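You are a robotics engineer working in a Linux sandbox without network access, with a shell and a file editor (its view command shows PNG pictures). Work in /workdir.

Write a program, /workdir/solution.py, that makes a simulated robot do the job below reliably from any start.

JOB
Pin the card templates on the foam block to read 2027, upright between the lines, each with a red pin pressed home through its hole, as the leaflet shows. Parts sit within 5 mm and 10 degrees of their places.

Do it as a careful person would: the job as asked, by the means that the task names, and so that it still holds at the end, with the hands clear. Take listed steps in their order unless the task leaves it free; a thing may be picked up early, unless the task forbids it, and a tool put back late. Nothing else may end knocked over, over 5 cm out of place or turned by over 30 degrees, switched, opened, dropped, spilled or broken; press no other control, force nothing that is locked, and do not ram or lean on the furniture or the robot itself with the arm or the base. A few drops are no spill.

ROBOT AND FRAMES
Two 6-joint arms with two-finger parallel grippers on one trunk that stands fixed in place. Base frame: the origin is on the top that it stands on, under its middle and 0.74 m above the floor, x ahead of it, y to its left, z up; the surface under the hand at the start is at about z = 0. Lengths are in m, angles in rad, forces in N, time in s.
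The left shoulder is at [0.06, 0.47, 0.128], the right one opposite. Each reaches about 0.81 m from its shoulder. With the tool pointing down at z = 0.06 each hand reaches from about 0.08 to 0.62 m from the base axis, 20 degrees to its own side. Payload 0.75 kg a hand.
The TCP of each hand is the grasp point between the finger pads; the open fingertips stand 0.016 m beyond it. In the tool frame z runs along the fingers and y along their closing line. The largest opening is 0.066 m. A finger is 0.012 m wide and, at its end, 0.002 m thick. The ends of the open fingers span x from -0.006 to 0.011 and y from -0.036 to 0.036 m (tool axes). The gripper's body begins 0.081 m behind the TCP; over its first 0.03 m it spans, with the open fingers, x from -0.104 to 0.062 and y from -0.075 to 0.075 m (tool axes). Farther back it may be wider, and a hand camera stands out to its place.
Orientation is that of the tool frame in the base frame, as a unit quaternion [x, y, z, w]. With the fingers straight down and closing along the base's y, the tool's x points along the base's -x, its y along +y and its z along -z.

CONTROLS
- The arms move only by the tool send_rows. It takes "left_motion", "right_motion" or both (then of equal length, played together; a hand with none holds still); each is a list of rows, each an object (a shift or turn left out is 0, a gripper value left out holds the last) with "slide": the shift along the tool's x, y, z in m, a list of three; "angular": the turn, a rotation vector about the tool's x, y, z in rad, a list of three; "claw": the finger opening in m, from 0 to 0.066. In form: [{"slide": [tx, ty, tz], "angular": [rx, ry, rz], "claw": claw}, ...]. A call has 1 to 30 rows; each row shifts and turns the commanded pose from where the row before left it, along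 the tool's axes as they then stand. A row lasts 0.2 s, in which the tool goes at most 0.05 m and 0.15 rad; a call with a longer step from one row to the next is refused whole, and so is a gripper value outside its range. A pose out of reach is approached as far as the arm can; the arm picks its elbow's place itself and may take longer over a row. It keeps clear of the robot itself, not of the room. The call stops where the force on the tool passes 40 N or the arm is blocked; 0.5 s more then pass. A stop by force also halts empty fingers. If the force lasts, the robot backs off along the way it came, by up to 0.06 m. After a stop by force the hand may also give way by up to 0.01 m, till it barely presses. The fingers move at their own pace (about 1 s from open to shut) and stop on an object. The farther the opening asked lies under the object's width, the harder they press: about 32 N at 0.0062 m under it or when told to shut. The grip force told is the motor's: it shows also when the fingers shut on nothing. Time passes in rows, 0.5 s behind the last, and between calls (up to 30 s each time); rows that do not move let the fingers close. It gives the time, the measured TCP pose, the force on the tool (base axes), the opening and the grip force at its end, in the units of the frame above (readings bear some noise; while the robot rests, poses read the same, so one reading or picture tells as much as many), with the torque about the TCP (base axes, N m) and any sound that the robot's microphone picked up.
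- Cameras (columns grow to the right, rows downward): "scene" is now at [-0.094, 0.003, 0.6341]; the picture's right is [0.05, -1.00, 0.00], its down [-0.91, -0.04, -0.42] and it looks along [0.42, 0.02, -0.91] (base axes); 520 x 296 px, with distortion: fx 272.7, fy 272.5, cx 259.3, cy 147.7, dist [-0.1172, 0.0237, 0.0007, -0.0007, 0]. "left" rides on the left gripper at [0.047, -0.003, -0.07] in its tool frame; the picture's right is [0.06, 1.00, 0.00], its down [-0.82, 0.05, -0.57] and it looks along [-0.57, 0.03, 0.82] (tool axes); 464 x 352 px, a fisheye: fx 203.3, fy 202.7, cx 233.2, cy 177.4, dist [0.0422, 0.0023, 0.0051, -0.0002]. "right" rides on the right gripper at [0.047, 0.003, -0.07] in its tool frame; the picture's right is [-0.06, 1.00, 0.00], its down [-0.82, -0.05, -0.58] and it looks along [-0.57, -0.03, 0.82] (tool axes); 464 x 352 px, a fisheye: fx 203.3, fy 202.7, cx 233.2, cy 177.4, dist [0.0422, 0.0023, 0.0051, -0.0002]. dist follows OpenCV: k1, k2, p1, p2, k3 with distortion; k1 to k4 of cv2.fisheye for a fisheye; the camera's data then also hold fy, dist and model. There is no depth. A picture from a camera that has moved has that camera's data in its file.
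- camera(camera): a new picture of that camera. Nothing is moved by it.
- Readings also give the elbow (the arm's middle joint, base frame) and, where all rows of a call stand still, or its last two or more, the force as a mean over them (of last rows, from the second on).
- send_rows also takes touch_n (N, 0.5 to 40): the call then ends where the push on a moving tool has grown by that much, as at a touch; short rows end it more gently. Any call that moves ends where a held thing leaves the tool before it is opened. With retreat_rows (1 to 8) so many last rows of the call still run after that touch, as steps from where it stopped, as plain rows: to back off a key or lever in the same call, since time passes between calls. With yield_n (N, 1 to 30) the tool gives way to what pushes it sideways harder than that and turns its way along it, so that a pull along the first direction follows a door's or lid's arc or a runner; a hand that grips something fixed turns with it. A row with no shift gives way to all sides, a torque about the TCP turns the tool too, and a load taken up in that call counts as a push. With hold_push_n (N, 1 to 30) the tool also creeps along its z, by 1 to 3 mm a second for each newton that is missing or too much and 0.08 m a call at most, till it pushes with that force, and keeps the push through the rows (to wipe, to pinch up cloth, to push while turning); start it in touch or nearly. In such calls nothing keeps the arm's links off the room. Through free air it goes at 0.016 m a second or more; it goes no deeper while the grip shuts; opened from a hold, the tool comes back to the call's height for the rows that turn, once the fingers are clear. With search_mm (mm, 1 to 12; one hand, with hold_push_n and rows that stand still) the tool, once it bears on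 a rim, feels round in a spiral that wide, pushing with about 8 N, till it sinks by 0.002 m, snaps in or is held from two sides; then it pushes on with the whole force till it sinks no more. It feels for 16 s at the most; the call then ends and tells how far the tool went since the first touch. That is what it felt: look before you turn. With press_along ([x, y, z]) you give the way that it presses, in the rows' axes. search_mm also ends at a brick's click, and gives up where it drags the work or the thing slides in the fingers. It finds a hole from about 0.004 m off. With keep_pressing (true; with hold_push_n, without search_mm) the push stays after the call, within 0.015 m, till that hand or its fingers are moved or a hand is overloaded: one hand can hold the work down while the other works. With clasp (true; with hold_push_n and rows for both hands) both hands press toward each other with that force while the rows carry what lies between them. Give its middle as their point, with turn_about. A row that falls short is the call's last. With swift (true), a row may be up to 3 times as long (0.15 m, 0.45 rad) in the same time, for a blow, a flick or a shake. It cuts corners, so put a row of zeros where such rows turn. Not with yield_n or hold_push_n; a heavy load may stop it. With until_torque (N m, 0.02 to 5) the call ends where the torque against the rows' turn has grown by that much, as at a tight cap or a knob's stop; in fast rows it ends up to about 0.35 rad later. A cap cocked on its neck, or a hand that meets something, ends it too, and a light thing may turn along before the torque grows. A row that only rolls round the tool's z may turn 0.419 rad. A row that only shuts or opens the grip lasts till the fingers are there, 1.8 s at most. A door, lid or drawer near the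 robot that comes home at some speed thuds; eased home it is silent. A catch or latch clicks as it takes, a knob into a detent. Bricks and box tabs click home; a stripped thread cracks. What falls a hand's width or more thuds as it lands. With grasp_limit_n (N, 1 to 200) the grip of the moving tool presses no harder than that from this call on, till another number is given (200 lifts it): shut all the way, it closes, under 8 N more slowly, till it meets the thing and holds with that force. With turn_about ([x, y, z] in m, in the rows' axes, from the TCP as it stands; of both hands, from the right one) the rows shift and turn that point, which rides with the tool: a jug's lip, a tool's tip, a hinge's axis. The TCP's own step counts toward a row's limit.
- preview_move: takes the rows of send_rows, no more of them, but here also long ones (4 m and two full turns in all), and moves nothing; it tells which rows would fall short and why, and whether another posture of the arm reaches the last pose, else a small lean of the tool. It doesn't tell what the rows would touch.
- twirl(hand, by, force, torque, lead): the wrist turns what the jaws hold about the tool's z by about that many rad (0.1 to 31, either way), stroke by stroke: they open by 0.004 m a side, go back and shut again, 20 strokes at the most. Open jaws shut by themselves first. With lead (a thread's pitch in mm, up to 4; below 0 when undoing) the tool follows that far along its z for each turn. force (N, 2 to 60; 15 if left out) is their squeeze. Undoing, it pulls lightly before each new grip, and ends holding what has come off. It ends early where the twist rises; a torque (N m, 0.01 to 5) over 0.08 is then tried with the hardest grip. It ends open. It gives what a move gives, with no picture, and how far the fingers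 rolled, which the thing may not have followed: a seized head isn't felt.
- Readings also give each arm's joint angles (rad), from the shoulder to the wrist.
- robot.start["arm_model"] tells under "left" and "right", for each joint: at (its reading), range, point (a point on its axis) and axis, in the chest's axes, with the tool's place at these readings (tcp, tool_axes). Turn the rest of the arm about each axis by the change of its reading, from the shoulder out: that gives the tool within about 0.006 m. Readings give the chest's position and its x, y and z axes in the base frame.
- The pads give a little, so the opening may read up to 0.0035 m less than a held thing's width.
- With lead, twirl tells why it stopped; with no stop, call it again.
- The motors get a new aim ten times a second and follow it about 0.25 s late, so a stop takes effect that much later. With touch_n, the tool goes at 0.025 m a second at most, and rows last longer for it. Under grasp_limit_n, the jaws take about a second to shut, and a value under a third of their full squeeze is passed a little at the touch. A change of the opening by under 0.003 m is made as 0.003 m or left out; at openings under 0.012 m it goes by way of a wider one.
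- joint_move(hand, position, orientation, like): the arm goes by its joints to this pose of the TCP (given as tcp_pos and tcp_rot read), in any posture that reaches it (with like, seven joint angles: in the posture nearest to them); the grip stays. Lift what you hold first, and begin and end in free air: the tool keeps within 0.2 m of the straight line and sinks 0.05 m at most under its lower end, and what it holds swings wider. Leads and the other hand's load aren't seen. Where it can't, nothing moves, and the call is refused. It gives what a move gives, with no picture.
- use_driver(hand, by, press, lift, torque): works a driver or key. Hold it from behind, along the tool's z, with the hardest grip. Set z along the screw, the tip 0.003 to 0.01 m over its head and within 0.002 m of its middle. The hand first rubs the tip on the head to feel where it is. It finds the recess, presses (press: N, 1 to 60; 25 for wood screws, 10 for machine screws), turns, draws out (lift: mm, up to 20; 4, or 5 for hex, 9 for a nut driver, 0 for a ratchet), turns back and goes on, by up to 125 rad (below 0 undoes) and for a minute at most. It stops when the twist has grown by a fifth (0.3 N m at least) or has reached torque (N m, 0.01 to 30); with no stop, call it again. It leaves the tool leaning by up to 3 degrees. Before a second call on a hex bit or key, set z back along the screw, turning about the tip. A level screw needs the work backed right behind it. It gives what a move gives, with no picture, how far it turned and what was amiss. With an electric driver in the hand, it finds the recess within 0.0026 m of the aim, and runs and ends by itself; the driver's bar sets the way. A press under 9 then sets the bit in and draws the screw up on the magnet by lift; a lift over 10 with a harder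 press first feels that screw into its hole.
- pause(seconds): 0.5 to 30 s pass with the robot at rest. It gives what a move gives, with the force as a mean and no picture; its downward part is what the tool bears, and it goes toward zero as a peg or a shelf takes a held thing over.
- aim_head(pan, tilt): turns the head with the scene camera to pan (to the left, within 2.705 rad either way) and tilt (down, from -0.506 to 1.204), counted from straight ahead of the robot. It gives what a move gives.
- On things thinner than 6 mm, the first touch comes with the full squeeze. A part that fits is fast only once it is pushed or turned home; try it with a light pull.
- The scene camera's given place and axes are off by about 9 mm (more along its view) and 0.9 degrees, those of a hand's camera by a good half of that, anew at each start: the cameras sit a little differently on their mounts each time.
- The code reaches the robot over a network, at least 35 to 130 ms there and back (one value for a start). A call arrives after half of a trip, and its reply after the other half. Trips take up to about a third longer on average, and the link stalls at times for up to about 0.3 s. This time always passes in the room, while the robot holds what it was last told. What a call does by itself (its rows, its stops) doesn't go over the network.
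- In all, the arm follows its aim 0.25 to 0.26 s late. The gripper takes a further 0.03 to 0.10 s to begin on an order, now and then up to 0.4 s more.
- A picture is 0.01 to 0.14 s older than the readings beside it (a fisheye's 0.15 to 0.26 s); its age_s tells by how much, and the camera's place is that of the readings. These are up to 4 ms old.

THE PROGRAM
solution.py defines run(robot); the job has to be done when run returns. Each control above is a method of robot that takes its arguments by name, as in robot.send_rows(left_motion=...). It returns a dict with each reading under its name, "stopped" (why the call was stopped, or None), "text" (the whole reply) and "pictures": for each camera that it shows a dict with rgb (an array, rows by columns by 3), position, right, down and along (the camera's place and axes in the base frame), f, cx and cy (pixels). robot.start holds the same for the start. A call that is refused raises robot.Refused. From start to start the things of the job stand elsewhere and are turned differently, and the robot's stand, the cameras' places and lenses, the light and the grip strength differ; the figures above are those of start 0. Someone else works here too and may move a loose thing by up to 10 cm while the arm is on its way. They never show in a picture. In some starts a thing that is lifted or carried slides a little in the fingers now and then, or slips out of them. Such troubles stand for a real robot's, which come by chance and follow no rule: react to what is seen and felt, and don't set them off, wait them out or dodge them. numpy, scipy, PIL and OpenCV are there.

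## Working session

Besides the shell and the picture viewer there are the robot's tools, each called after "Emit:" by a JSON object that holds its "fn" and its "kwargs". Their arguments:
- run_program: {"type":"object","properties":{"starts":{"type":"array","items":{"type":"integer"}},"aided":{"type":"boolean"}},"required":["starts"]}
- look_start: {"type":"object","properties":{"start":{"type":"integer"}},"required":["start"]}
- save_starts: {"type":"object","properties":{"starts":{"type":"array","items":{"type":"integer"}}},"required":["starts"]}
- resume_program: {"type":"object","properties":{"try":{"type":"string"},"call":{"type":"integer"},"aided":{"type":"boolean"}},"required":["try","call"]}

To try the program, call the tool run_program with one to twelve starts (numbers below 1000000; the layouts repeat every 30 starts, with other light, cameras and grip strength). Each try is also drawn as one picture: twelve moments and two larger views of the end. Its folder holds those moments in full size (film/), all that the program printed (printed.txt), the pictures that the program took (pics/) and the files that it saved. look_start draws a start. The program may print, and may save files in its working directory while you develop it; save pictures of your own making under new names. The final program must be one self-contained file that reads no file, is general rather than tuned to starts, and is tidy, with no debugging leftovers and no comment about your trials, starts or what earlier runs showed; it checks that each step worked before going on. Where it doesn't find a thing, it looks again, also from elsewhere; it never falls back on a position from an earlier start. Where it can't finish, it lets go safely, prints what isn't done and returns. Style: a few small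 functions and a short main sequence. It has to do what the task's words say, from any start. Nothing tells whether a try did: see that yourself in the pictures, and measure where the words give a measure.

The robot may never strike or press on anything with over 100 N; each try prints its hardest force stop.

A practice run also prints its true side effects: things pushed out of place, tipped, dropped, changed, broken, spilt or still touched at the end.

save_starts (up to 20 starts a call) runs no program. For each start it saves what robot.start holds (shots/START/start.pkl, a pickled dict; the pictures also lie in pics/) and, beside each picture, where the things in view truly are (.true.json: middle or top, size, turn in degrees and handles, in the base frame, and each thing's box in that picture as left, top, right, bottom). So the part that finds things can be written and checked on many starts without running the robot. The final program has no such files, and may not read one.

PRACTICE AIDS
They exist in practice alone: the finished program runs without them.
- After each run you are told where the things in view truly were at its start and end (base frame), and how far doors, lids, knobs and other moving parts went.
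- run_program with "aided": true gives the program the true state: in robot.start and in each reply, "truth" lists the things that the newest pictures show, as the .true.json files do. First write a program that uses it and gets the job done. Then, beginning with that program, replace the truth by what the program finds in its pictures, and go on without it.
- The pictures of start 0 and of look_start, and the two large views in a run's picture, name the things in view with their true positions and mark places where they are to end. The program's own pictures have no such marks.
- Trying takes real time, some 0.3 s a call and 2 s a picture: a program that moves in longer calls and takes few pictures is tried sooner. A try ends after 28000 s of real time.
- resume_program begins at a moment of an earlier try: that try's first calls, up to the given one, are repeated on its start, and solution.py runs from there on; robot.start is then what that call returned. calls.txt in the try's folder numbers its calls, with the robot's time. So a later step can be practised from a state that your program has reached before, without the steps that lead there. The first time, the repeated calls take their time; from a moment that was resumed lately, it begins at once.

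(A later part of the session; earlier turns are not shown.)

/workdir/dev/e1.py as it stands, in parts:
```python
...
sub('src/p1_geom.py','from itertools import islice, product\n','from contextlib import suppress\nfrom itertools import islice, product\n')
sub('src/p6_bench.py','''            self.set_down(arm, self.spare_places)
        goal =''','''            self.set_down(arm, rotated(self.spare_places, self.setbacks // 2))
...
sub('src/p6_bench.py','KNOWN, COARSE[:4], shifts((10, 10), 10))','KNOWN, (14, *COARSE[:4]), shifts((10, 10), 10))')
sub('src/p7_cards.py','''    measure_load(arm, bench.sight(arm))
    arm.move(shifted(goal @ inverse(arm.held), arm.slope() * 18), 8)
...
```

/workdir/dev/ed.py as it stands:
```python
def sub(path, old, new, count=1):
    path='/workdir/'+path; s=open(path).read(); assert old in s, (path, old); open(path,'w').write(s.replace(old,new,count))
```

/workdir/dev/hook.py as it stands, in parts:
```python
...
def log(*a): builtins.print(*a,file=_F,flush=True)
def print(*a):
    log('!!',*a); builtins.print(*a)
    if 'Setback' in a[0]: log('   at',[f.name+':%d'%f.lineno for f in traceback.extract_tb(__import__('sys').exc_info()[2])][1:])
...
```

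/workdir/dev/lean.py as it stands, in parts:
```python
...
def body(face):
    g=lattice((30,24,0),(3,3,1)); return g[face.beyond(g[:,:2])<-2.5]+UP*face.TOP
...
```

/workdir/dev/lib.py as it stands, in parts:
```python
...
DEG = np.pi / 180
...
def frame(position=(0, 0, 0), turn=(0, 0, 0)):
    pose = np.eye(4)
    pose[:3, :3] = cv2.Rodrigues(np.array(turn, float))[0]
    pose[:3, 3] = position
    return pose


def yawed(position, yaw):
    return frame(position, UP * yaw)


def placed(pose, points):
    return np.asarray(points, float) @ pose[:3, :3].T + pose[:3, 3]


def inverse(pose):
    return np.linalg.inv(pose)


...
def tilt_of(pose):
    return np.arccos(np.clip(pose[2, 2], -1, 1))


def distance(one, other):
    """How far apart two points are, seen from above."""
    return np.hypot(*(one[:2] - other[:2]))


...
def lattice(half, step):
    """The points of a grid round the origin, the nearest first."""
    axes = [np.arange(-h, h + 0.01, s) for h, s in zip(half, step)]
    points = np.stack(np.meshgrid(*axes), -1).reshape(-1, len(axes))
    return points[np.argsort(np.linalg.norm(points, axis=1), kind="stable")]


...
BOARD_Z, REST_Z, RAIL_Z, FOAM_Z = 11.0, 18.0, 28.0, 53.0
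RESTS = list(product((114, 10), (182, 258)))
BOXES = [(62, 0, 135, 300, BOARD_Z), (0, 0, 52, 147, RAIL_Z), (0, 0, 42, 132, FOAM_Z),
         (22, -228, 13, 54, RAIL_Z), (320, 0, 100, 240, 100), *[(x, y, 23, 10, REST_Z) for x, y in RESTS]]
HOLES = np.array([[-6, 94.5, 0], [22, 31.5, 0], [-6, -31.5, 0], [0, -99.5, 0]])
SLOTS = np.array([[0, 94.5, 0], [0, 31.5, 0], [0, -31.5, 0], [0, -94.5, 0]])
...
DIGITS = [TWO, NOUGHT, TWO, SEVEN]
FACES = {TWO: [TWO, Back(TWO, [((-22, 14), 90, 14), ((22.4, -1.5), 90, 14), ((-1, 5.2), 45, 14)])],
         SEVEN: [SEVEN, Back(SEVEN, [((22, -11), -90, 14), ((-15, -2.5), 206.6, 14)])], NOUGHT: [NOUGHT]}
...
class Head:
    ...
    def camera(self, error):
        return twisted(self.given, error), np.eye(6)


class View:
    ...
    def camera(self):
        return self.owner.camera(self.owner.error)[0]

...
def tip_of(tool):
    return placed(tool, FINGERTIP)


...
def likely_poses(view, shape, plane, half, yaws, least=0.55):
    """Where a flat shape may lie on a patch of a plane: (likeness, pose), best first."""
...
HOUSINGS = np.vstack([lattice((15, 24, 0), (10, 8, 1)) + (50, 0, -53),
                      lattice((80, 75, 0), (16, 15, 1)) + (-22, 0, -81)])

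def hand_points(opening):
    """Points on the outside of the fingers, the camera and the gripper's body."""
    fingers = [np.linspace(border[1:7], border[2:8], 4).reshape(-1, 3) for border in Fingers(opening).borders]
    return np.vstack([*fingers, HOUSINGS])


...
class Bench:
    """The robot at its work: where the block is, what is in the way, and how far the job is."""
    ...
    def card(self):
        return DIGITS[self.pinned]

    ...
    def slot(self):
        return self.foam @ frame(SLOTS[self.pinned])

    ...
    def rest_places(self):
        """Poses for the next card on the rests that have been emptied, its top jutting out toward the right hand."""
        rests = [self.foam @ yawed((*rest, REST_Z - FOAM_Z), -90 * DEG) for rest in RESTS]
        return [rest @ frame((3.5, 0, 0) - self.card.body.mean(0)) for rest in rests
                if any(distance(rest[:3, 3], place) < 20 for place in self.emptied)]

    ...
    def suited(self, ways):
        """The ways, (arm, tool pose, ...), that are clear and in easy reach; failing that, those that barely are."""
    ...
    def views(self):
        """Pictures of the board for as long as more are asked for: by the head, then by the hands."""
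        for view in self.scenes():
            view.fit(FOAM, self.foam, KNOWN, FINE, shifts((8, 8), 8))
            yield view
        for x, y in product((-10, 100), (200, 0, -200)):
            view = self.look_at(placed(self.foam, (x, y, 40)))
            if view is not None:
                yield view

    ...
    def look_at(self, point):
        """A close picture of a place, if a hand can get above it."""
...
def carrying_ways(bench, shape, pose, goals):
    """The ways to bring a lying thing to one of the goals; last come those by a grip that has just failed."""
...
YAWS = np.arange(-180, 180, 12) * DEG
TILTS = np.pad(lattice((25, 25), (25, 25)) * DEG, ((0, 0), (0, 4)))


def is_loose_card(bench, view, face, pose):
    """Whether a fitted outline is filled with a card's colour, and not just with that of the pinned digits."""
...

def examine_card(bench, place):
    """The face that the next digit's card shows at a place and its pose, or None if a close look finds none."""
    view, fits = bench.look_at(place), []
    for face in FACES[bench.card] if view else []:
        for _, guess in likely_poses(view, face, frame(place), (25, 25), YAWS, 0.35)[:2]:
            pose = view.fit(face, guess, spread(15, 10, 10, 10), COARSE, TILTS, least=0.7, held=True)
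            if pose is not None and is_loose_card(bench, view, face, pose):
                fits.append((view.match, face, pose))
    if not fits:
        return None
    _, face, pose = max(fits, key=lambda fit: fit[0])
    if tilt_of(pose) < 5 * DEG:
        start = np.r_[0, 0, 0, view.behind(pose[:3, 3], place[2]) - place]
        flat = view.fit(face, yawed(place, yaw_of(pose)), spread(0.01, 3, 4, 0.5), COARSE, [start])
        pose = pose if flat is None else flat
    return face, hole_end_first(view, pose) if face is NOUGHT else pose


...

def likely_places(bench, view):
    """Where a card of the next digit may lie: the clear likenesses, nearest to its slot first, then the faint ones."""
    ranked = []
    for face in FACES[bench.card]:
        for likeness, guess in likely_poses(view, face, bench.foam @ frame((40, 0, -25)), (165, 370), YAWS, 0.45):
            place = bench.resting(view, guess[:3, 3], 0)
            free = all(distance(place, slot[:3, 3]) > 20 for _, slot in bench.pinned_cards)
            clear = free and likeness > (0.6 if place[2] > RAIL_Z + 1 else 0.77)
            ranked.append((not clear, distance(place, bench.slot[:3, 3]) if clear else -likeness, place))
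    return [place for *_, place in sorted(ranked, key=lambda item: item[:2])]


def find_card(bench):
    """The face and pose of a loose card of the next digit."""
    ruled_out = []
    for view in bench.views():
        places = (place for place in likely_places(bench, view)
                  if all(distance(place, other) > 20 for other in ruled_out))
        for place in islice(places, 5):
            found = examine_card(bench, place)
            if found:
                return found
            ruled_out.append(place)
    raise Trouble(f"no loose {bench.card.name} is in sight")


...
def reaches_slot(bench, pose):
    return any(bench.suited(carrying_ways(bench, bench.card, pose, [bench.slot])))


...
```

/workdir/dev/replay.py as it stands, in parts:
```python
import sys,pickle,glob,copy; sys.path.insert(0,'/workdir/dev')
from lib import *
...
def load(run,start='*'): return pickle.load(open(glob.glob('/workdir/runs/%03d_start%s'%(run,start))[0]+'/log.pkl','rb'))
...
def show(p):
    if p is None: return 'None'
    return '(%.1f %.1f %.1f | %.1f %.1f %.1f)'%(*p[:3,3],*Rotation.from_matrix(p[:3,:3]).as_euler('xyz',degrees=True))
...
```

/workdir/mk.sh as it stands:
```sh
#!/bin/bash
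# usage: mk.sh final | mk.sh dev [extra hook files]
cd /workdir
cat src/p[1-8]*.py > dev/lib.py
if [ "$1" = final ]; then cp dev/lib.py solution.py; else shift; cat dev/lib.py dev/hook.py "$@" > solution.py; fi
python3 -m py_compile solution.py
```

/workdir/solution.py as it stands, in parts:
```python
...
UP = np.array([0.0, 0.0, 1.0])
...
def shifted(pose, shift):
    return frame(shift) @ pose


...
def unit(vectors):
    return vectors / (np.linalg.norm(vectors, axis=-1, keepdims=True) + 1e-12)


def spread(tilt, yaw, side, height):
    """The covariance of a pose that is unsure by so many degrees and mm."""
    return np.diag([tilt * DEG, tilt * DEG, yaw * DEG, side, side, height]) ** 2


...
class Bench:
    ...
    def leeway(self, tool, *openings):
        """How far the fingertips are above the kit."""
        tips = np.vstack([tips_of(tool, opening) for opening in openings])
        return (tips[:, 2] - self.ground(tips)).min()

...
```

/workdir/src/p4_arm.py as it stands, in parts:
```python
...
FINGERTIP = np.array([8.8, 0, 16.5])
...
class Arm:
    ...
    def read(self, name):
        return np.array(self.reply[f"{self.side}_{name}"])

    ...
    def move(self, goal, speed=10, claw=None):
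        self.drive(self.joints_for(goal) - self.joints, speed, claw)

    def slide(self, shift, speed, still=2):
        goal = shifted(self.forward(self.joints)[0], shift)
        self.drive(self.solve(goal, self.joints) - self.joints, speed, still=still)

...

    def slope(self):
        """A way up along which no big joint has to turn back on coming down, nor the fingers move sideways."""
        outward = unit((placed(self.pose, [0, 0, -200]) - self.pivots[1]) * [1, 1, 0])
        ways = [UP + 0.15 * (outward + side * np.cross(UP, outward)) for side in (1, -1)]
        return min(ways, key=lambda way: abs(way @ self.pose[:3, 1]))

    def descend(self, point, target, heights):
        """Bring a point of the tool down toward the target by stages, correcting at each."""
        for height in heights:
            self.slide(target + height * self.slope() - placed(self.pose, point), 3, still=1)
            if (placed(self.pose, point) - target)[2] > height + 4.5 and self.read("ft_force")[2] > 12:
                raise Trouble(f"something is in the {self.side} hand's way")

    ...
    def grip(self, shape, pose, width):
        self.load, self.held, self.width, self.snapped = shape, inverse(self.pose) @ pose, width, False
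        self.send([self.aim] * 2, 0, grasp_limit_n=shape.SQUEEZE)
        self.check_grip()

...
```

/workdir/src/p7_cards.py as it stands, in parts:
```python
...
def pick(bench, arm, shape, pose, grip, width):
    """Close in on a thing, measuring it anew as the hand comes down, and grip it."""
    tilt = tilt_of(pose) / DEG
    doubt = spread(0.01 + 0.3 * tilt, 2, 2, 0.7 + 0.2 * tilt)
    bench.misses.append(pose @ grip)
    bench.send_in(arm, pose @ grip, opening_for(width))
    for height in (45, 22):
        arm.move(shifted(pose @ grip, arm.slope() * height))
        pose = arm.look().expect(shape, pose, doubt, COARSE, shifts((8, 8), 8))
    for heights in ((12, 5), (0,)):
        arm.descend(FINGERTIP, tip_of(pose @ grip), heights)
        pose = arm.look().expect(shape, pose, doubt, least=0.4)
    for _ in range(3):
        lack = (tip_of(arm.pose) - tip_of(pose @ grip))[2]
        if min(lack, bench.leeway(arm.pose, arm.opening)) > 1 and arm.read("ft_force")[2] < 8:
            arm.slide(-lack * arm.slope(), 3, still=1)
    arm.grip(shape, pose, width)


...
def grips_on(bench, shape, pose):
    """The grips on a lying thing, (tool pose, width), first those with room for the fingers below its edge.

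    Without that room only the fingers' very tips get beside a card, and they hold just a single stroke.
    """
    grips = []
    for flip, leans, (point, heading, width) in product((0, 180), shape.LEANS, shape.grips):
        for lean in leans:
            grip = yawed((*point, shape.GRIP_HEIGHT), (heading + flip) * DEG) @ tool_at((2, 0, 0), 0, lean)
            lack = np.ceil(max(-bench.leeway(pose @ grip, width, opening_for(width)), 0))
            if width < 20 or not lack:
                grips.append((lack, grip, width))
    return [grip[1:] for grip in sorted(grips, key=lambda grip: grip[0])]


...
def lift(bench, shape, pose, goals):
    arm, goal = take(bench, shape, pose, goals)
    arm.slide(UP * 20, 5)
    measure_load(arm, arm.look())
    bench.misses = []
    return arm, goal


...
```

```bash
cd /workdir && python3 - <<'E'
import sys; sys.path.insert(0,'dev')
from ed import sub
sub('src/p7_cards.py','''TILTS = np.pad(lattice((25, 25), (25, 25)) * DEG, ((0, 0), (0, 4)))
''','''TILTS = np.pad(lattice((25, 25), (25, 25)) * DEG, ((0, 0), (0, 4)))
FLANKS = [(yawed(0, yaw * DEG) @ frame((depth + 9, 0, -17), (0, 62 * DEG, 0)), (16, length))
          for yaw, depth, length in ((0, 42, 132), (90, 132, 42), (180, 42, 132), (-90, 132, 42))]
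''')
sub('src/p7_cards.py','''def examine_card(bench, place):
    """The face that the next digit's card shows at a place and its pose, or None if a close look finds none."""
    view, fits = bench.look_at(place), []
    for face in FACES[bench.card] if view else []:
        for _, guess in likely_poses(view, face, frame(place), (25, 25), YAWS, 0.35)[:2]:''','''def examine_card(bench, plane):
    """The face that the next digit's card shows on a plane and its pose, or None if a close look finds none."""
    place, fits = plane[:3, 3], []
    view = bench.look_at(place + 30 * plane[:3, 2] * [1, 1, 0])
    for face in FACES[bench.card] if view else []:
        for _, guess in likely_poses(view, face, plane, (25, 25), YAWS, 0.35)[:2]:''')
sub('src/p7_cards.py','''    if tilt_of(pose) < 5 * DEG:
''','''    if max(tilt_of(pose), tilt_of(plane)) < 5 * DEG:
''')
sub('src/p7_cards.py','''def likely_places(bench, view):
    """Where a card of the next digit may lie: the clear likenesses, nearest to its slot first, then the faint ones."""''','''def propped_planes(bench, view):
    """Where a card of the next digit may have slid off the block and lean on its side."""
    flanks = [(bench.foam @ flank, half) for flank, half in FLANKS]
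    return [guess for (flank, half), face in product(flanks, FACES[bench.card])
            if placed(inverse(flank), view.camera[:3, 3])[2] > 30
            for _, guess in likely_poses(view, face, flank, half, YAWS)]


def likely_planes(bench, view):
    """Where a card of the next digit may be: lying clearly, nearest to its slot first, then propped, then faintly."""''')
sub('src/p7_cards.py','''            ranked.append((not clear, distance(place, bench.slot[:3, 3]) if clear else -likeness, place))
    return [place for *_, place in sorted(ranked, key=lambda item: item[:2])]
''','''            ranked.append((distance(place, bench.slot[:3, 3]) if clear else 2000 - likeness, frame(place)))
    ranked += [(1000, plane) for plane in propped_planes(bench, view)]
    return [plane for _, plane in sorted(ranked, key=lambda item: item[0])]
''')
sub('src/p7_cards.py','''        places = (place for place in likely_places(bench, view)
                  if all(distance(place, other) > 20 for other in ruled_out))
        for place in islice(places, 5):
            found = examine_card(bench, place)
            if found:
                return found
            ruled_out.append(place)
''','''        planes = (plane for plane in likely_planes(bench, view)
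                  if all(distance(plane[:3, 3], other[:3, 3]) > 20 or plane[:3, 2] @ other[:3, 2] < 0.9
                         for other in ruled_out))
        for plane in islice(planes, 5):
            found = examine_card(bench, plane)
            if found:
                return found
            ruled_out.append(plane)
''')
sub('src/p6_bench.py','product((-10, 100), (200, 0, -200))','product((100, -10), (0, 200, -200))')
E
./mk.sh dev; cat > dev/lean3.py <<'E'
import sys,time,types; sys.path.insert(0,'/workdir/dev')
from replay import *
import lib
exec(sys.argv[1])
def tool_txt(t):
    z=-t[:3,2]; return 'h%d l%d'%(np.arctan2(z[1],z[0])/DEG,np.arccos(z[2])/DEG)
rng=np.random.default_rng(1)
start=pickle.load(open('/workdir/shots/1000/start.pkl','rb'))
b=Bench(types.SimpleNamespace(start=start))
def propped(card,side,along,tilt,spin):
    yaw,depth={0:(0,42),1:(90,132)}[side]
    rail={0:52,1:147}[side]
    R=frame((0,0,0),(0,tilt*DEG,0))@yawed(0,spin*DEG)
    P=placed(R,card.points); z=BOARD_Z-P[:,2].min()
    top=min(FOAM_Z,z+P[:,2].max())
    x=max(depth+(top-z)/np.tan(tilt*DEG), rail+(RAIL_Z-z)/np.tan(tilt*DEG))
    return yawed(0,yaw*DEG)@frame((x,along,z-FOAM_Z))@R
ok=0;n=0
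for k in range(int(sys.argv[2])):
    bx,by=[(131,0),(131,0),(131,0),(131,50),(131,-50),(181,50),(181,0),(231,-100),(231,100)][rng.integers(9)]
    b.foam=frame((bx,by,FOAM_Z)); b.pinned=int(rng.integers(1,4)); side=int(rng.random()<0.4)
    along=rng.uniform(-30,30) if side else rng.uniform(SLOTS[b.pinned][1]+10,120)
    tilt=rng.uniform(50,72); spin=rng.normal(0,18)-90*side
    pose=b.foam@propped(b.card,side,along,tilt,spin)
    t=time.time()
    W=next(b.suited(carrying_ways(b,b.card,pose,[b.slot,*b.spare_places])),None); n+=1; ok+=W is not None
    s='none'
    if W: arm,_,_,grip,width,goal,_=W; s='%s w%s at %s world %s rel %s goal %s'%(arm.side,width,tip_of(grip).round(),tool_txt(pose@grip),tool_txt(grip),show(inverse(b.foam)@goal)[:-1].replace('.0',''))
    print((bx,by),b.card.name,'side',side,'%d t%d s%d'%(along,tilt,spin),s,'%.1fs'%(time.time()-t))
print(ok,n)
E
(python3 dev/lean3.py "pass" 24 > /tmp/a.txt & python3 dev/lean3.py "Shape.LEANS=Shape.LEANS+[(-15,-25)]; TWO.grips.append(((-22,0),0,46))" 24 > /tmp/b.txt; wait); tail -1 /tmp/a.txt; cat /tmp/b.txt
```

```text
24 24
(131, -50) 2 side 0 -1 t70 s16 left w14 at [-22. -12.  -2.] world h36 l65 rel h90 l34 goal (100 110 -42 | 0 0 0 0.1s
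(231, -100) 2 side 0 36 t62 s5 right w44 at [15.  0. -2.] world h-1 l47 rel h179 l14 goal (0 -31.5 0 | 0 0 0 0.3s
(231, -100) 7 side 0 -17 t67 s-8 right w14 at [-2. -4. -2.] world h10 l55 rel h153 l14 goal (0 -94.5 0 | 0 0 0 0.1s
(131, 0) 2 side 1 -5 t54 s-94 left w14 at [ 0. -7. -2.] world h70 l40 rel h-44 l19 goal (100 0 -42 | 0 0 0 0.3s
(131, 0) 7 side 1 0 t71 s-138 left w46 at [24.  0. -2.] world h60 l48 rel h0 l34 goal (100 0 -42 | 0 0 0 0.2s
(131, 0) 7 side 0 -27 t53 s3 left w14 at [-2. -4. -2.] world h0 l53 rel h63 l0 goal (100 0 -42 | 0 0 0 0.2s
(131, 0) 0 side 0 102 t63 s11 left w14 at [-11. -13.  -2.] world h0 l63 rel h64 l0 goal (100 0 -42 | 0 0 0 0.3s
(131, 50) 0 side 0 77 t51 s1 left w44.8 at [ 2.  0. -2.] world h0 l51 rel h90 l0 goal (100 0 -42 | 0 0 0 0.6s
(181, 0) 7 side 0 -31 t68 s-1 left w14 at [-6. -2. -2.] world h17 l45 rel h153 l27 goal (100 110 -42 | 0 0 -45 0.1s
(181, 0) 2 side 0 0 t68 s16 left w14 at [-22. -12.  -2.] world h37 l63 rel h90 l34 goal (100 110 -42 | 0 0 0 0.1s
(181, 0) 7 side 1 18 t54 s-74 left w14 at [-17.   3.  -2.] world h90 l54 rel h-116 l0 goal (100 0 -42 | 0 0 0 0.1s
(131, 0) 7 side 0 94 t60 s-5 left w46 at [20.  0. -2.] world h2 l40 rel h-180 l19 goal (100 60 -42 | 0 0 0 0.2s
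(231, 100) 0 side 0 98 t68 s3 left w44.8 at [-2.  0. -2.] world h-1 l48 rel h-180 l19 goal (0 31.5 0 | 0 0 0 0.2s
(131, -50) 0 side 0 104 t71 s4 left w14 at [-22.  -2.  -2.] world h0 l71 rel h0 l0 goal (100 0 -42 | 0 0 0 0.1s
(131, 0) 2 side 0 38 t62 s4 left w14 at [-22. -12.  -2.] world h0 l62 rel h180 l0 goal (100 0 -42 | 0 0 0 0.2s
(131, -50) 7 side 0 84 t69 s-8 left w14 at [-2. -4. -2.] world h10 l57 rel h153 l14 goal (100 110 -42 | 0 0 0 0.1s
(131, 0) 0 side 0 58 t68 s15 left w14 at [14. 12. -2.] world h3 l53 rel h153 l14 goal (100 0 -42 | 0 0 0 0.2s
(181, 0) 7 side 1 -7 t56 s-81 left w14 at [22. 13. -2.] world h86 l42 rel h-90 l14 goal (100 60 -42 | 0 0 0 0.2s
(181, 0) 0 side 1 -29 t55 s-70 left w14 at [-14. -12.  -2.] world h71 l55 rel h-26 l15 goal (0 31.5 0 | 0 0 0 0.4s
(181, 50) 0 side 0 71 t65 s5 left w14 at [-22.   2.  -2.] world h21 l65 rel h90 l19 goal (0 31.5 0 | 0 0 0 0.3s
(131, 0) 2 side 0 67 t67 s21 left w14 at [-22. -12.  -2.] world h36 l59 rel h90 l34 goal (100 110 -42 | 0 0 0 0.1s
(231, 100) 2 side 1 29 t55 s-92 left w58.6 at [ 0.  2. -2.] world h90 l55 rel h180 l0 goal (0 -31.5 0 | 0 0 0 0.3s
(131, 0) 0 side 1 15 t65 s-89 left w58 at [ 0.  2. -2.] world h89 l50 rel h-90 l14 goal (100 0 -42 | 0 0 0 0.2s
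(131, 0) 2 side 0 72 t60 s11 left w14 at [-22. -12.  -2.] world h0 l60 rel h180 l0 goal (100 0 -42 | 0 0 0 0.2s
24 24
```

```bash
cd /workdir && python3 - <<'E'
import sys; sys.path.insert(0,'dev')
from ed import sub
sub('src/p4_arm.py','''    def slope(self):
        """A way up along which no big joint has to turn back on coming down, nor the fingers move sideways."""
        outward = unit((placed(self.pose, [0, 0, -200]) - self.pivots[1]) * [1, 1, 0])
        ways = [UP + 0.15''','''    def slope(self, up=UP):
        """A way up along which no big joint has to turn back on coming down, nor the fingers move sideways."""
        outward = unit((placed(self.pose, [0, 0, -200]) - self.pivots[1]) * [1, 1, 0])
        ways = [up + 0.15''')
sub('src/p4_arm.py','''    def descend(self, point, target, heights):''','''    def descend(self, point, target, heights, up=UP):''')
sub('src/p4_arm.py','''target + height * self.slope() - placed''','''target + height * self.slope(up) - placed''')
sub('src/p4_arm.py','''if (placed(self.pose, point) - target)[2] > height + 4.5 and self.read("ft_force")[2] > 12:''','''if (placed(self.pose, point) - target) @ up > height + 4.5 and self.read("ft_force") @ up > 12:''')
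sub('src/p7_cards.py','''    """Close in on a thing, measuring it anew as the hand comes down, and grip it."""
    tilt = tilt_of(pose) / DEG
    doubt = spread(0.01 + 0.3 * tilt, 2, 2, 0.7 + 0.2 * tilt)''','''    """Close in on a thing square to its face, measuring it anew on the way, and grip it."""
    tilt, up = tilt_of(pose) / DEG, pose[:3, 2]
    doubt = spread(0.01 + 0.3 * tilt, 2 + 0.1 * tilt, 2 + 0.1 * tilt, 0.7 + 0.2 * tilt)''')
sub('src/p7_cards.py','arm.move(shifted(pose @ grip, arm.slope() * height))','arm.move(shifted(pose @ grip, arm.slope(up) * height))')
sub('src/p7_cards.py','arm.descend(FINGERTIP, tip_of(pose @ grip), heights)','arm.descend(FINGERTIP, tip_of(pose @ grip), heights, up)')
sub('src/p7_cards.py','''        lack = (tip_of(arm.pose) - tip_of(pose @ grip))[2]
        if min(lack, bench.leeway(arm.pose, arm.opening)) > 1 and arm.read("ft_force")[2] < 8:
            arm.slide(-lack * arm.slope(), 3, still=1)''','''        lack = (tip_of(arm.pose) - tip_of(pose @ grip)) @ up
        if min(lack, bench.leeway(arm.pose, arm.opening)) > 1 and arm.read("ft_force") @ up < 8:
            arm.slide(-lack * arm.slope(up), 3, still=1)''')
sub('src/p7_cards.py','''            if width < 20 or not lack:
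                grips.append((lack, grip, width))
    return [grip[1:] for grip in sorted(grips, key=lambda grip: grip[0])]''','''            slant = max(np.pi - tilt_of(pose @ grip), 40 * DEG)
            if width < 20 or not lack:
                grips.append((lack, slant, grip, width))
    return [grip[2:] for grip in sorted(grips, key=lambda grip: grip[:2])]''')
sub('src/p7_cards.py','''    arm.slide(UP * 20, 5)
''','''    arm.slide(UP * (20 + 50 * np.sin(tilt_of(pose))), 5)
''')
E
./mk.sh dev; python3 dev/lean3.py "pass" 30; cat dev/inject.py | head -30; head -c 600 runs/029_start108/printed.txt; diff <(cat runs/029_start108/solution.py | tail -25) /dev/null | head -30
```

```text
(131, -50) 2 side 0 -1 t70 s16 left w14 at [-22. -12.  -2.] world h36 l65 rel h90 l34 goal (100 110 -42 | 0 0 0 0.0s
(231, -100) 2 side 0 36 t62 s5 right w44 at [11.  0. -2.] world h-2 l42 rel h-180 l19 goal (0 -31.5 0 | 0 0 0 0.2s
(231, -100) 7 side 0 -17 t67 s-8 right w14 at [-6. -2. -2.] world h28 l42 rel h153 l34 goal (100 -60 -42 | 0 0 -90 0.1s
(131, 0) 2 side 1 -5 t54 s-94 left w14 at [22. -0. -2.] world h92 l34 rel h-89 l19 goal (100 0 -42 | 0 0 0 0.3s
(131, 0) 7 side 1 0 t71 s-138 left w46 at [24.  0. -2.] world h60 l48 rel h0 l34 goal (100 0 -42 | 0 0 0 0.1s
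(131, 0) 7 side 0 -27 t53 s3 left w46 at [20.  0. -2.] world h0 l43 rel h-179 l10 goal (100 0 -42 | 0 0 0 0.1s
(131, 0) 0 side 0 102 t63 s11 left w14 at [-11. -13.  -2.] world h0 l63 rel h64 l0 goal (100 0 -42 | 0 0 0 0.3s
(131, 50) 0 side 0 77 t51 s1 left w44.8 at [-2.  0. -2.] world h0 l41 rel h-179 l10 goal (100 0 -42 | 0 0 0 0.4s
(181, 0) 7 side 0 -31 t68 s-1 left w14 at [-6. -2. -2.] world h24 l40 rel h153 l34 goal (100 110 -42 | 0 0 -45 0.1s
(181, 0) 2 side 0 0 t68 s16 left w14 at [-22. -12.  -2.] world h37 l63 rel h90 l34 goal (100 110 -42 | 0 0 0 0.1s
(181, 0) 7 side 1 18 t54 s-74 left w14 at [-17.   3.  -2.] world h90 l54 rel h-116 l0 goal (100 0 -42 | 0 0 0 0.1s
(131, 0) 7 side 0 94 t60 s-5 left w46 at [20.  0. -2.] world h2 l40 rel h-180 l19 goal (100 60 -42 | 0 0 0 0.2s
(231, 100) 0 side 0 98 t68 s3 left w44.8 at [-2.  0. -2.] world h-1 l48 rel h-180 l19 goal (0 31.5 0 | 0 0 0 0.2s
(131, -50) 0 side 0 104 t71 s4 left w14 at [-22.  -2.  -2.] world h0 l71 rel h0 l0 goal (100 0 -42 | 0 0 0 0.1s
(131, 0) 2 side 0 38 t62 s4 left w14 at [-22. -12.  -2.] world h0 l62 rel h180 l0 goal (100 0 -42 | 0 0 0 0.2s
(131, -50) 7 side 0 84 t69 s-8 left w14 at [-17.   3.  -2.] world h27 l43 rel h153 l34 goal (100 110 -42 | 0 0 -45 0.1s
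(131, 0) 0 side 0 58 t68 s15 left w14 at [-22.   2.  -2.] world h37 l63 rel h90 l34 goal (100 110 -42 | 0 0 0 0.2s
(181, 0) 7 side 1 -7 t56 s-81 left w14 at [22.  9. -2.] world h85 l37 rel h-89 l19 goal (100 60 -42 | 0 0 0 0.1s
(181, 0) 0 side 1 -29 t55 s-70 left w58 at [ 0.  2. -2.] world h90 l55 rel h180 l0 goal (100 0 -42 | 0 0 0 0.3s
(181, 50) 0 side 0 71 t65 s5 left w14 at [-22.   2.  -2.] world h21 l65 rel h90 l19 goal (0 31.5 0 | 0 0 0 0.2s
(131, 0) 2 side 0 67 t67 s21 left w14 at [-22. -12.  -2.] world h36 l59 rel h90 l34 goal (100 110 -42 | 0 0 0 0.1s
(231, 100) 2 side 1 29 t55 s-92 left w58.6 at [-0. -2. -2.] world h91 l35 rel h-89 l19 goal (0 -31.5 0 | 0 0 0 0.2s
(131, 0) 0 side 1 15 t65 s-89 left w58 at [-0. -2. -2.] world h89 l45 rel h-89 l19 goal (100 0 -42 | 0 0 45 0.1s
(131, 0) 2 side 0 72 t60 s11 left w14 at [-22. -12.  -2.] world h0 l60 rel h180 l0 goal (100 0 -42 | 0 0 0 0.2s
(131, -50) 7 side 0 -9 t59 s45 left w14 at [22. 13. -2.] world h37 l40 rel h90 l34 goal (100 0 -42 | 0 0 0 0.2s
(131, 0) 0 side 1 -12 t56 s-99 left w14 at [14. 12. -2.] world h48 l43 rel h-25 l34 goal (0 31.5 0 | 0 0 0 0.1s
(231, 100) 2 side 0 88 t67 s-3 left w14 at [-22. -12.  -2.] world h0 l67 rel h180 l0 goal (0 -31.5 0 | 0 0 0 0.1s
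(181, 0) 2 side 0 76 t61 s-20 right w14 at [-22. -16.  -2.] world h-39 l55 rel h-90 l34 goal (0 -31.5 0 | 0 0 0 0.1s
(131, 0) 2 side 1 -22 t61 s-80 left w14 at [-22. -12.  -2.] world h90 l61 rel h180 l0 goal (100 0 -42 | 0 0 0 0.2s
(231, 100) 0 side 0 82 t53 s-20 left w44.8 at [-2.  0. -2.] world h12 l35 rel h-180 l19 goal (0 31.5 0 | 0 0 0 0.3s
30 30

# ---- injected drops
import random
RND=random.Random(os.urandom(8)); BUDGET=dict(card=2,pin=2); INJ=[None]
_spy=Spy.__getattr__
def spy(s,name):
    f=_spy(s,name)
    def call(**k):
        if name=='send_rows' and INJ[0]:
            side,n,claw=INJ[0]; INJ[0]=None; rows=k[side+'_motion']; rows[min(n,len(rows)-1)]['claw']=claw
        return f(**k)
    return call
Spy.__getattr__=spy
_drive=Arm.drive
def drive(s,way,speed,claw=None,still=2,bend=lambda j:j):
    kind='card' if isinstance(s.load,Card) else 'pin'
    if s.load and speed>=20 and BUDGET[kind] and RND.random()<(0.4 if speed==35 else 0.08):
        BUDGET[kind]-=1; part=RND.uniform(0.15,1)
        span=twist_between(s.forward(s.joints)[0],s.forward(s.joints+way*part)[0])
        count=int(max(np.linalg.norm(span[3:]),320*np.linalg.norm(way*part))/speed)+1
        INJ[0]=(s.side,max(count-2,0),min(s.width+12,66)/1000)
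        _drive(s,way*part,speed,None,2,bend)
        log('INJECT',kind,'at',placed(inverse(BENCH[0].foam),tip_of(s.pose)),'call',SPY[0].n); s.width=min(s.width+6,60); s.release(); raise Trouble('injected drop')
    _drive(s,way,speed,claw,still,bend)
Arm.drive=drive
start [('nought', [0.13, 0.077, 0.054], -85.0, 0), ('sh pin', [0.153, 0.08, 0.067], -105.0, 3)]
(220, 0.0112, 6.6, False) [('nought', [0.13, 0.078, 0.054], -85.0, 0), ('sh pin', [0.153, 0.08, 0.066], -105.0, 3)]
(221, 0.0112, 7.0, False) [('nought', [0.131, 0.078, 0.054], -85.0, 0), ('sh pin', [0.153, 0.08, 0.062], -106.0, 3)]
(222, 0.0112, 4.7, False) [('nought', [0.131, 0.078, 0.054], -85.0, 0), ('sh pin', [0.153, 0.08, 0.058], -106.0, 3)]
(223, 0.0112, 7.6, True) [('nought', [0.13, 0.078, 0.053], -85.0, 0), ('sh pin', [0.153, 0.08, 0.055], -106.0, 3)]
(224, 0.0112, 0.2, False) [('nought', [1,9d0
< 
< CALLS=[{'right_motion': [{'slide': [0.00041544210727322906, 0.00012032104000456912, 0.000579506907886568], 'angular': [-0.0008559063438602345, 0.0005354022617370262, 0.00039362964755447537]}, {'slide': [0.00041532433483868657, 0.00012063257669598215, 0.0005794524997344013], 'angular': [-0.0008561517294355543, 0.0005354202726739613, 0.00039324483170529855]}, {'slide': [0.0004152063400581518, 0.00012094409101572978, 0.0005793979361165072], 'angular': [-0.0008563972301078047, 0.0005354378956698719, 0.000392859895037569]}, {'slide': [0.00041508812299209555, 0.00012125558272819604, 0.0005793432169946726], 'angular': [-0.0008566428455635576, 0.0005354551305939118, 0.0003924748377400178]}, {'slide': [0.0, 0.0, 0.0], 'angular': [-9.540664674033335e-19, -2.5086681511949166e-17, -2.238349516384141e-17]}]}, {'right_motion': [{'slide': [0.00046294966523002047, 0.00012032930067792336, 0.0006659105454987753], 'angular': [-0.000852640119229065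, 0.0005389996153238089, 0.00039327240891067313]}, {'slide': [0.0004628769718028423, 0.00012084847836388235, 0.0006658091437260936], 'angular': [-0.0008528974404887575, 0.0005391790857299201, 0.0003928246788656107]}, {'slide': [0.0004628037745248577, 0.00012136764107356158, 0.0006657074529391309], 'angular': [-0.0008531551511273499, 0.000539358000510072, 0.00039237657352039394]}, {'slide': [0.000462730073452434, 0.00012188678815326171, 0.0006656054730694905], 'angular': [-0.0008534132505266197, 0.0005395363590684908, 0.00039192809327473987]}, {'slide': [-7.105427357601002e-18, 0.0, 0.0], 'angular': [-1.0182028108710008e-17, 5.3135961676567234e-17, 1.6456538676759098e-17]}]}, {'right_motion': [{'slide': [0.0007243824996943005, 0.00011537620371109369, 0.0011437135654417858], 'angular': [-0.000838071692925983, 0.0005159214457842487, 0.0003879622446300828]}, {'slide': [0.0007250095849135789, 0.00011773796640031264, 0.0011431143996784101], 'angular': [-0.0008379074049960966, 0.0005182957490156462, 0.00038770008034707865]}, {'slide': [0.000725631120412757, 0.00012010031729045067, 0.0011425122514567931], 'angular': [-0.0008377501797616635, 0.0005206717662085673, 0.00038743039395957755]}, {'slide': [0.0007262471041115646, 0.00012246324043815093, 0.0011419071230644136], 'angular': [-0.0008376000240892772, 0.0005230494675591681, 0.0003871531823185027]}, {'slide': [-3.552713678800501e-17, -2.842170943040401e-17, 0.0], 'angular': [-2.5842860693611036e-18, 2.0799620546762822e-17, -1.372000205831414e-17]}]}, {'right_motion': [{'slide': [0.0008053140441430528, 0.00011627297623013533, 0.0012918912324190047], 'angular': [-0.0008315978473571987, 0.0005135354448304586, 0.00038115203775215123]}, {'slide': [0.0008062832110697542, 0.00011943103351111972, 0.0012910635336677103], 'angular': [-0.0008311754473465508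, 0.000517018683315124, 0.00038108435783983064]}, {'slide': [0.0008072436872331892, 0.000122590090092217, 0.0012902311150820652], 'angular': [-0.0008307647516671305, 0.0005205061686820088, 0.00038100408886346503]}, {'slide': [0.0008081954684619816, 0.00012575011669684955, 0.0012893939820906013], 'angular': [-0.0008303657791317071, 0.0005239978418564155, 0.0003809112213184022]}, {'slide': [-7.105427357601002e-18, -2.842170943040401e-17, 0.0], 'angular': [2.7597016385640752e-17, -1.0705341765689729e-17, -1.5075200904432995e-17]}]}, {'right_motion': [{'slide': [-0.0038353518671980424, -0.0017834091408759321, -0.004605825037939496], 'angular': [0.01205687655749481, -0.007474217747174219, -0.005399967845389373]}, {'slide': [-0.0038602681277793067, -0.0017963943248615805, -0.004602585796800355], 'angular': [0.012039604914292672, -0.00748116556456115, -0.005422780044800245]}, {'slide': [-0.0038851820114277585, -0.0018093822404632648, -0.004599166756632314], 'angular': [0.012022194212240064, -0.007488272172799823, -0.005445398386147404]}, {'slide': [-0.003910092424827422, -0.0018223718271875669, -0.004595567928592573], 'angular': [0.012004645496886682, -0.007495536920363476, -0.005467821871694414]}, {'slide': [2.842170943040401e-17, 5.684341886080802e-17, 0.0], 'angular': [-1.5244408183933937e-17, -2.3092461670418067e-17, -2.305747384624626e-18]}]}, {'right_motion': [{'slide': [2.842170943040401e-17, 5.684341886080802e-17, 0.0], 'angular': [-1.5244408183933937e-17, -2.3092461670418067e-17, -2.305747384624626e-18], 'claw': 0.022}, {'slide': [2.842170943040401e-17, 5.684341886080802e-17, 0.0], 'angular': [-1.5244408183933937e-17, -2.3092461670418067e-17, -2.305747384624626e-18]}], 'grasp_limit_n': 200}, {'right_motion': [{'slide': [-0.004920221706335141, -0.0008199117332221988, -0.00785110158021098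], 'angular': [0.0020137462132978324, -0.001293714335683294, -0.001526105396057882]}, {'slide': [-0.0032384183165931582, -0.0004629397786132472, -0.005263646177413449], 'angular': [0.0013853649183886568, -0.0007150666511805558, -0.0009820906403972107]}, {'slide': [-0.003203086705546921, -0.0003941440757506598, -0.005287316643876693], 'angular': [0.0014217160448025104, -0.0005988234464955906, -0.0009515071752002377]}, {'slide': [-0.002378802635833713, -0.0002515728287081345, -0.003980443187319579], 'angular': [0.0010911758729676584, -0.0003737271174730773, -0.0006923812678679655]}, {'slide': [-0.002357971423368513, -0.00021307964019700877, -0.003993169135224491], 'angular': [0.001113304715912238, -0.00030982659750890414, -0.0006732482696736934]}, {'slide': [7.105427357601002e-18, 2.842170943040401e-17, 0.0], 'angular': [4.546770387063023e-17, -6.001769213607139e-18, 2.6708541185644577e-18]}, {'slide': [7.105427357601002e-18, 2.842170943040401e-17, 0.0], 'angular': [4.546770387063023e-17, -6.001769213607139e-18, 2.6708541185644577e-18]}]}]
< def run(robot):
<     def show(tag):
<         r=robot.camera(camera="left"); robot.camera(camera="right")
<         print(tag,[(t["name"][-6:],t["centre"],t["yaw"],t["tilt"]) for t in r["truth"] if "nought" in t["name"] or "pin" in t["name"] and abs(t["centre"][1]-0.082)<0.01])
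<     show("start")
<     for i,c in enumerate(CALLS):
<         r=robot.send_rows(**c); show((220+i,r["right_opening"],r["right_ft_force"][2],"snap" in r["text"]))
```

```bash
cd /workdir && python3 - <<'E'
import json,glob,numpy as np
rows=[]
for f in sorted(glob.glob('shots/10[0-2]*/pics/*scene*.true.json')):
    T=json.load(open(f)); T=T if isinstance(T,list) else T.get('things',T)
    try:
        l=[t for t in T if 'leaflet' in t['name']][0]; b=[t for t in T if 'block' in t['name']][0]
    except Exception as e: continue
    rows.append([l['centre'][0]-b['centre'][0],l['centre'][1]-b['centre'][1],l['yaw']])
print(l); rows=np.array(rows); print(rows.min(0),rows.max(0),len(rows))
E
ls runs/048_start160/film; cat runs/048_start160/pics/285_scene.json | head -c 600
```

```text
{'name': 'template leaflet', 'centre': [0.451, 0.013, 0.133], 'size': [0.42, 0.193, 0.265], 'yaw': -91.0, 'tilt': 0, 'foot_top_z': [0.0, 0.265], 'box': [124, 48, 286, 159]}
[  0.314  -0.103 -94.   ] [  0.349   0.104 -85.   ] 30
00_0s.png
01_223s.png
02_629s.png
03_1191s.png
04_1554s.png
05_1936s.png
06_2097s.png
07_2370s.png
08_2643s.png
09_2864s.png
10_3044s.png
11_3320s.png
{"position": [-0.0872, 0.0001, 0.6402], "right": [0.0015, -1.0, 0.0], "down": [-0.8678, -0.0013, -0.497], "along": [0.497, 0.0008, -0.8678], "f": 277.7, "cx": 259.3, "cy": 147.7, "fy": 277.5, "dist": [-0.1172, 0.0237, 0.0007, -0.0007, 0], "model": "radial", "age_s": 0.044}
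```

```bash
cd /workdir && cat > dev/resume.py <<'E'


# ---- dev: go on from a moment of an earlier try
_binit2=Bench.__init__
def binit2(s,r):
    st=r.start; log('resume keys',[k for k in st if not k.startswith(('left_','right_'))],list(st.get('pictures',{})))
    st=dict(st); st['pictures']={c:r.camera(camera=c)['pictures'][c] for c in ('left','right')}
    r.start=st; _binit2(s,r); s.pinned=PINNED
Bench.__init__=binit2
def _stop(b):
    if b.pinned>PINNED: raise SystemExit
PATIENCE=5
_pin_card=pin_card
def pin_card(b,laid):
    global DIGITS
    log('LAID, stop here'); DIGITS=DIGITS[:b.pinned]
E
echo "PINNED=2" > /tmp/p.py; ./mk.sh dev dev/resume.py /tmp/p.py; sed -n 236,243p runs/048_start160/calls.txt
```

```text
236 360.7 s send_rows
237 361.6 s send_rows
238 365.3 s send_rows
239 366.9 s send_rows
240 369.4 s send_rows
241 375.1 s send_rows
242 376.2 s aim_head
243 376.3 s camera
```

```bash
cd /workdir && python3 - <<'E'
import sys; sys.path.insert(0,'dev')
from ed import sub
sub('src/p2_shapes.py','''         (22, -228, 13, 54, RAIL_Z), (320, 0, 100, 240, 100), *[(x, y, 23, 10, REST_Z) for x, y in RESTS]]''','''         (22, -228, 13, 54, RAIL_Z), *[(x, y, 23, 10, REST_Z) for x, y in RESTS],
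         *[(front + 100, 0, 100, 240, height) for front, height in LEAFLET_STEPS]]''')
sub('src/p2_shapes.py','''BOXES = [''','''LEAFLET_STEPS = [(220, 100), (250, 180), (280, 270)]
BOXES = [''')
sub('src/p6_bench.py','''                      lattice((80, 75, 0), (16, 15, 1)) + (-22, 0, -81)])''','''                      lattice((80, 75, 0), (16, 15, 1)) + (-22, 0, -81),
                      lattice((35, 35, 35), (35, 35, 35)) + (0, 0, -200)])''')
sub('src/p6_bench.py',"the camera and the gripper's body.","the camera, the gripper's body and the wrist.")
E
./mk.sh dev; cat > dev/same.py <<'E'
import sys,types,pickle,importlib.util,numpy as np
def mod(p):
    s=importlib.util.spec_from_file_location('m',p); m=importlib.util.module_from_spec(s); s.loader.exec_module(m); return m
start=pickle.load(open('/workdir/shots/1000/start.pkl','rb'))
def plan(m):
    b=m.Bench(types.SimpleNamespace(start=start)); out={}
    for bx,by in [(131,0),(131,50),(131,-50),(181,50),(181,0),(231,-100),(231,100)]:
        b.foam=m.frame((bx,by,m.FOAM_Z))
        for n,rests in enumerate([[(114,182),(10,258)],[(10,182)],[(114,182),(10,258)],[(114,258)]]):
            b.pinned=n; b.emptied=[np.array([bx+x,by+y,18.]) for x,y in [(114,182),(10,182),(10,258)][:n]]
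            for r in rests+b.emptied*(n==3):
                pose=b.foam@m.frame((*r,m.REST_Z-m.FOAM_Z)) if len(r)==2 else None
                poses=[pose] if pose is not None else b.rest_places[:1]
                for pose in poses:
                    relays=[p for p in b.rest_places if m.reaches_slot(b,p)]+b.spare_places
                    W=next(b.suited(m.carrying_ways(b,b.card,pose,[b.slot,*relays])),None)
                    out[bx,by,n,tuple(pose[:2,3].round())]=W and (W[0].side,W[3].round(2).tolist(),W[4],W[5].round(1).tolist())
    return out
A,B=plan(mod('/workdir/old/c17/solution_final.py')),plan(mod('/workdir/dev/lib.py'))
print(len(A),len(B),[k for k in A if A[k]!=B.get(k,0)])
E
(python3 dev/same.py > /tmp/a.txt 2>&1 & python3 dev/lean3.py "Shape.LEANS=Shape.LEANS+[(-12,-24)]" 30 > /tmp/b.txt; wait); cat /tmp/a.txt /tmp/b.txt;  python3 dev/lean3.py "pass" 30 | tail -1
```

```text
49 49 []
(131, -50) 2 side 0 -1 t70 s16 left w14 at [-2. -4. -2.] world h23 l42 rel h135 l34 goal (100 0 -42 | 0 0 -45 0.1s
(231, -100) 2 side 0 36 t62 s5 right w44 at [11.  0. -2.] world h-4 l35 rel h-180 l26 goal (100 0 -42 | 0 0 120 0.1s
(231, -100) 7 side 0 -17 t67 s-8 right w14 at [-6. -2. -2.] world h28 l42 rel h153 l34 goal (100 -60 -42 | 0 0 -90 0.1s
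(131, 0) 2 side 1 -5 t54 s-94 left w14 at [22. -0. -2.] world h92 l34 rel h-89 l19 goal (100 0 -42 | 0 0 0 0.4s
(131, 0) 7 side 1 0 t71 s-138 left w14 at [-2. -4. -2.] world h77 l39 rel h-26 l34 goal (100 60 -42 | 0 0 0 0.2s
(131, 0) 7 side 0 -27 t53 s3 left w46 at [20.  0. -2.] world h-2 l33 rel h-180 l19 goal (100 60 -42 | 0 0 0 0.2s
(131, 0) 0 side 0 102 t63 s11 right w14 at [ 11. -13.  -2.] world h-32 l39 rel h-153 l34 goal (100 0 -42 | 0 0 45 0.2s
(131, 50) 0 side 0 77 t51 s1 left w44.8 at [ 2.  0. -2.] world h0 l39 rel h179 l11 goal (100 0 -42 | 0 0 0 0.4s
(181, 0) 7 side 0 -31 t68 s-1 left w14 at [-6. -2. -2.] world h24 l40 rel h153 l34 goal (100 110 -42 | 0 0 -45 0.1s
(181, 0) 2 side 0 0 t68 s16 left w14 at [-2. -4. -2.] world h24 l40 rel h135 l34 goal (100 0 -42 | 0 0 -45 0.0s
(181, 0) 7 side 1 18 t54 s-74 left w14 at [22. 13. -2.] world h85 l42 rel h-90 l11 goal (100 0 -42 | 0 0 0 0.2s
(131, 0) 7 side 0 94 t60 s-5 left w14 at [-6. -2. -2.] world h22 l39 rel h153 l27 goal (100 110 -42 | 0 0 -45 0.2s
(231, 100) 0 side 0 98 t68 s3 left w14 at [ 11. -13.  -2.] world h-25 l40 rel h-153 l34 goal (100 0 -42 | 0 0 45 0.2s
(131, -50) 0 side 0 104 t71 s4 left w14 at [11. 13. -2.] world h18 l40 rel h154 l34 goal (100 0 -42 | 0 0 -45 0.1s
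(131, 0) 2 side 0 38 t62 s4 left w14 at [-2. -4. -2.] world h33 l40 rel h135 l34 goal (100 0 -42 | 0 0 -45 0.1s
(131, -50) 7 side 0 84 t69 s-8 left w14 at [-17.   3.  -2.] world h27 l43 rel h153 l34 goal (100 110 -42 | 0 0 -45 0.1s
(131, 0) 0 side 0 58 t68 s15 right w14 at [ 11. -13.  -2.] world h-31 l46 rel h-153 l34 goal (100 0 -42 | 0 0 45 0.2s
(181, 0) 7 side 1 -7 t56 s-81 left w14 at [22. 13. -2.] world h87 l45 rel h-90 l11 goal (100 0 -42 | 0 0 0 0.2s
(181, 0) 0 side 1 -29 t55 s-70 left w14 at [-14. -12.  -2.] world h75 l55 rel h-26 l12 goal (0 31.5 0 | 0 0 0 0.5s
(181, 50) 0 side 0 71 t65 s5 left w14 at [ 11. -13.  -2.] world h-27 l39 rel h-153 l34 goal (100 0 -42 | 0 0 45 0.2s
(131, 0) 2 side 0 67 t67 s21 left w14 at [-2. -4. -2.] world h20 l37 rel h135 l34 goal (100 0 -42 | 0 0 -45 0.1s
(231, 100) 2 side 1 29 t55 s-92 left w58.6 at [-0. -2. -2.] world h91 l35 rel h-89 l19 goal (0 -31.5 0 | 0 0 0 0.3s
(131, 0) 0 side 1 15 t65 s-89 left w58 at [ 0.  2. -2.] world h89 l53 rel h-90 l11 goal (100 0 -42 | 0 0 0 0.3s
(131, 0) 2 side 0 72 t60 s11 left w14 at [-22. -12.  -2.] world h39 l59 rel h90 l34 goal (100 110 -42 | 0 0 0 0.1s
(131, -50) 7 side 0 -9 t59 s45 left w14 at [22. 13. -2.] world h37 l40 rel h90 l34 goal (100 0 -42 | 0 0 0 0.1s
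(131, 0) 0 side 1 -12 t56 s-99 left w14 at [14. 12. -2.] world h48 l43 rel h-25 l34 goal (0 31.5 0 | 0 0 0 0.3s
(231, 100) 2 side 0 88 t67 s-3 left w14 at [-2. -4. -2.] world h33 l48 rel h135 l34 goal (100 0 -42 | 0 0 -45 0.1s
(181, 0) 2 side 0 76 t61 s-20 right w14 at [-22. -16.  -2.] world h-39 l55 rel h-90 l34 goal (0 -31.5 0 | 0 0 0 0.1s
(131, 0) 2 side 1 -22 t61 s-80 left w14 at [-22. -12.  -2.] world h87 l49 rel h-90 l11 goal (100 0 -42 | 0 0 0 0.3s
(231, 100) 0 side 0 82 t53 s-20 left w44.8 at [-2.  0. -2.] world h12 l35 rel h-180 l19 goal (0 31.5 0 | 0 0 0 0.4s
30 30
30 30
```

```bash
cd /workdir && ./mk.sh dev dev/resume.py /tmp/p.py
```

```text
(no output)
```

Emit:
{"fn": "resume_program", "kwargs": {"try": "048_start160", "call": 240, "aided": true}}

```text
start 160: the program ran to its end; ended at 572 s after 105 calls; force stops 0; side effects: none; picture: runs/049_start160/film.png
truly, at the start (base frame, m): punched card two middle [0.345, 0.082, 0.019], turned -90.0 degrees; punched card nought middle [0.241, 0.082, 0.019], turned -90.0 degrees; punched card two middle [0.241, 0.158, 0.019], turned -90.0 degrees; punched card seven middle [0.345, 0.158, 0.019], turned -90.0 degrees; red push pin middle [0.253, -0.286, 0.029], turned -90.0 degrees; red push pin middle [0.253, -0.314, 0.029], turned -90.0 degrees; red push pin middle [0.253, -0.342, 0.029], turned -90.0 degrees; red push pin middle [0.253, -0.37, 0.029], turned -90.0 degrees; ruled foam block middle [0.231, -0.1, 0.032], turned -90.0 degrees; template work board middle [0.293, -0.1, 0.014], turned -90.0 degrees; template leaflet middle [0.57, -0.138, 0.133], turned -86.0 degrees
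truly, at the end (base frame, m): punched card two middle [0.23, -0.006, 0.054], turned -89.0 degrees; punched card nought middle [0.23, -0.07, 0.054], turned -91.0 degrees; punched card two middle [0.23, -0.133, 0.054], turned -90.0 degrees; punched card seven middle [0.345, 0.158, 0.019], turned -90.0 degrees; red push pin middle [0.253, -0.286, 0.029], turned -90.0 degrees; red push pin middle [0.253, -0.314, 0.029], turned -90.0 degrees; red push pin middle [0.252, -0.069, 0.056], turned -100.0 degrees; red push pin middle [0.224, -0.006, 0.056], turned -103.0 degrees; ruled foam block middle [0.23, -0.101, 0.032], turned -90.0 degrees; template work board middle [0.293, -0.1, 0.014], turned -90.0 degrees; template leaflet middle [0.57, -0.138, 0.133], turned -86.0 degrees
All four digits are pinned upright.
```

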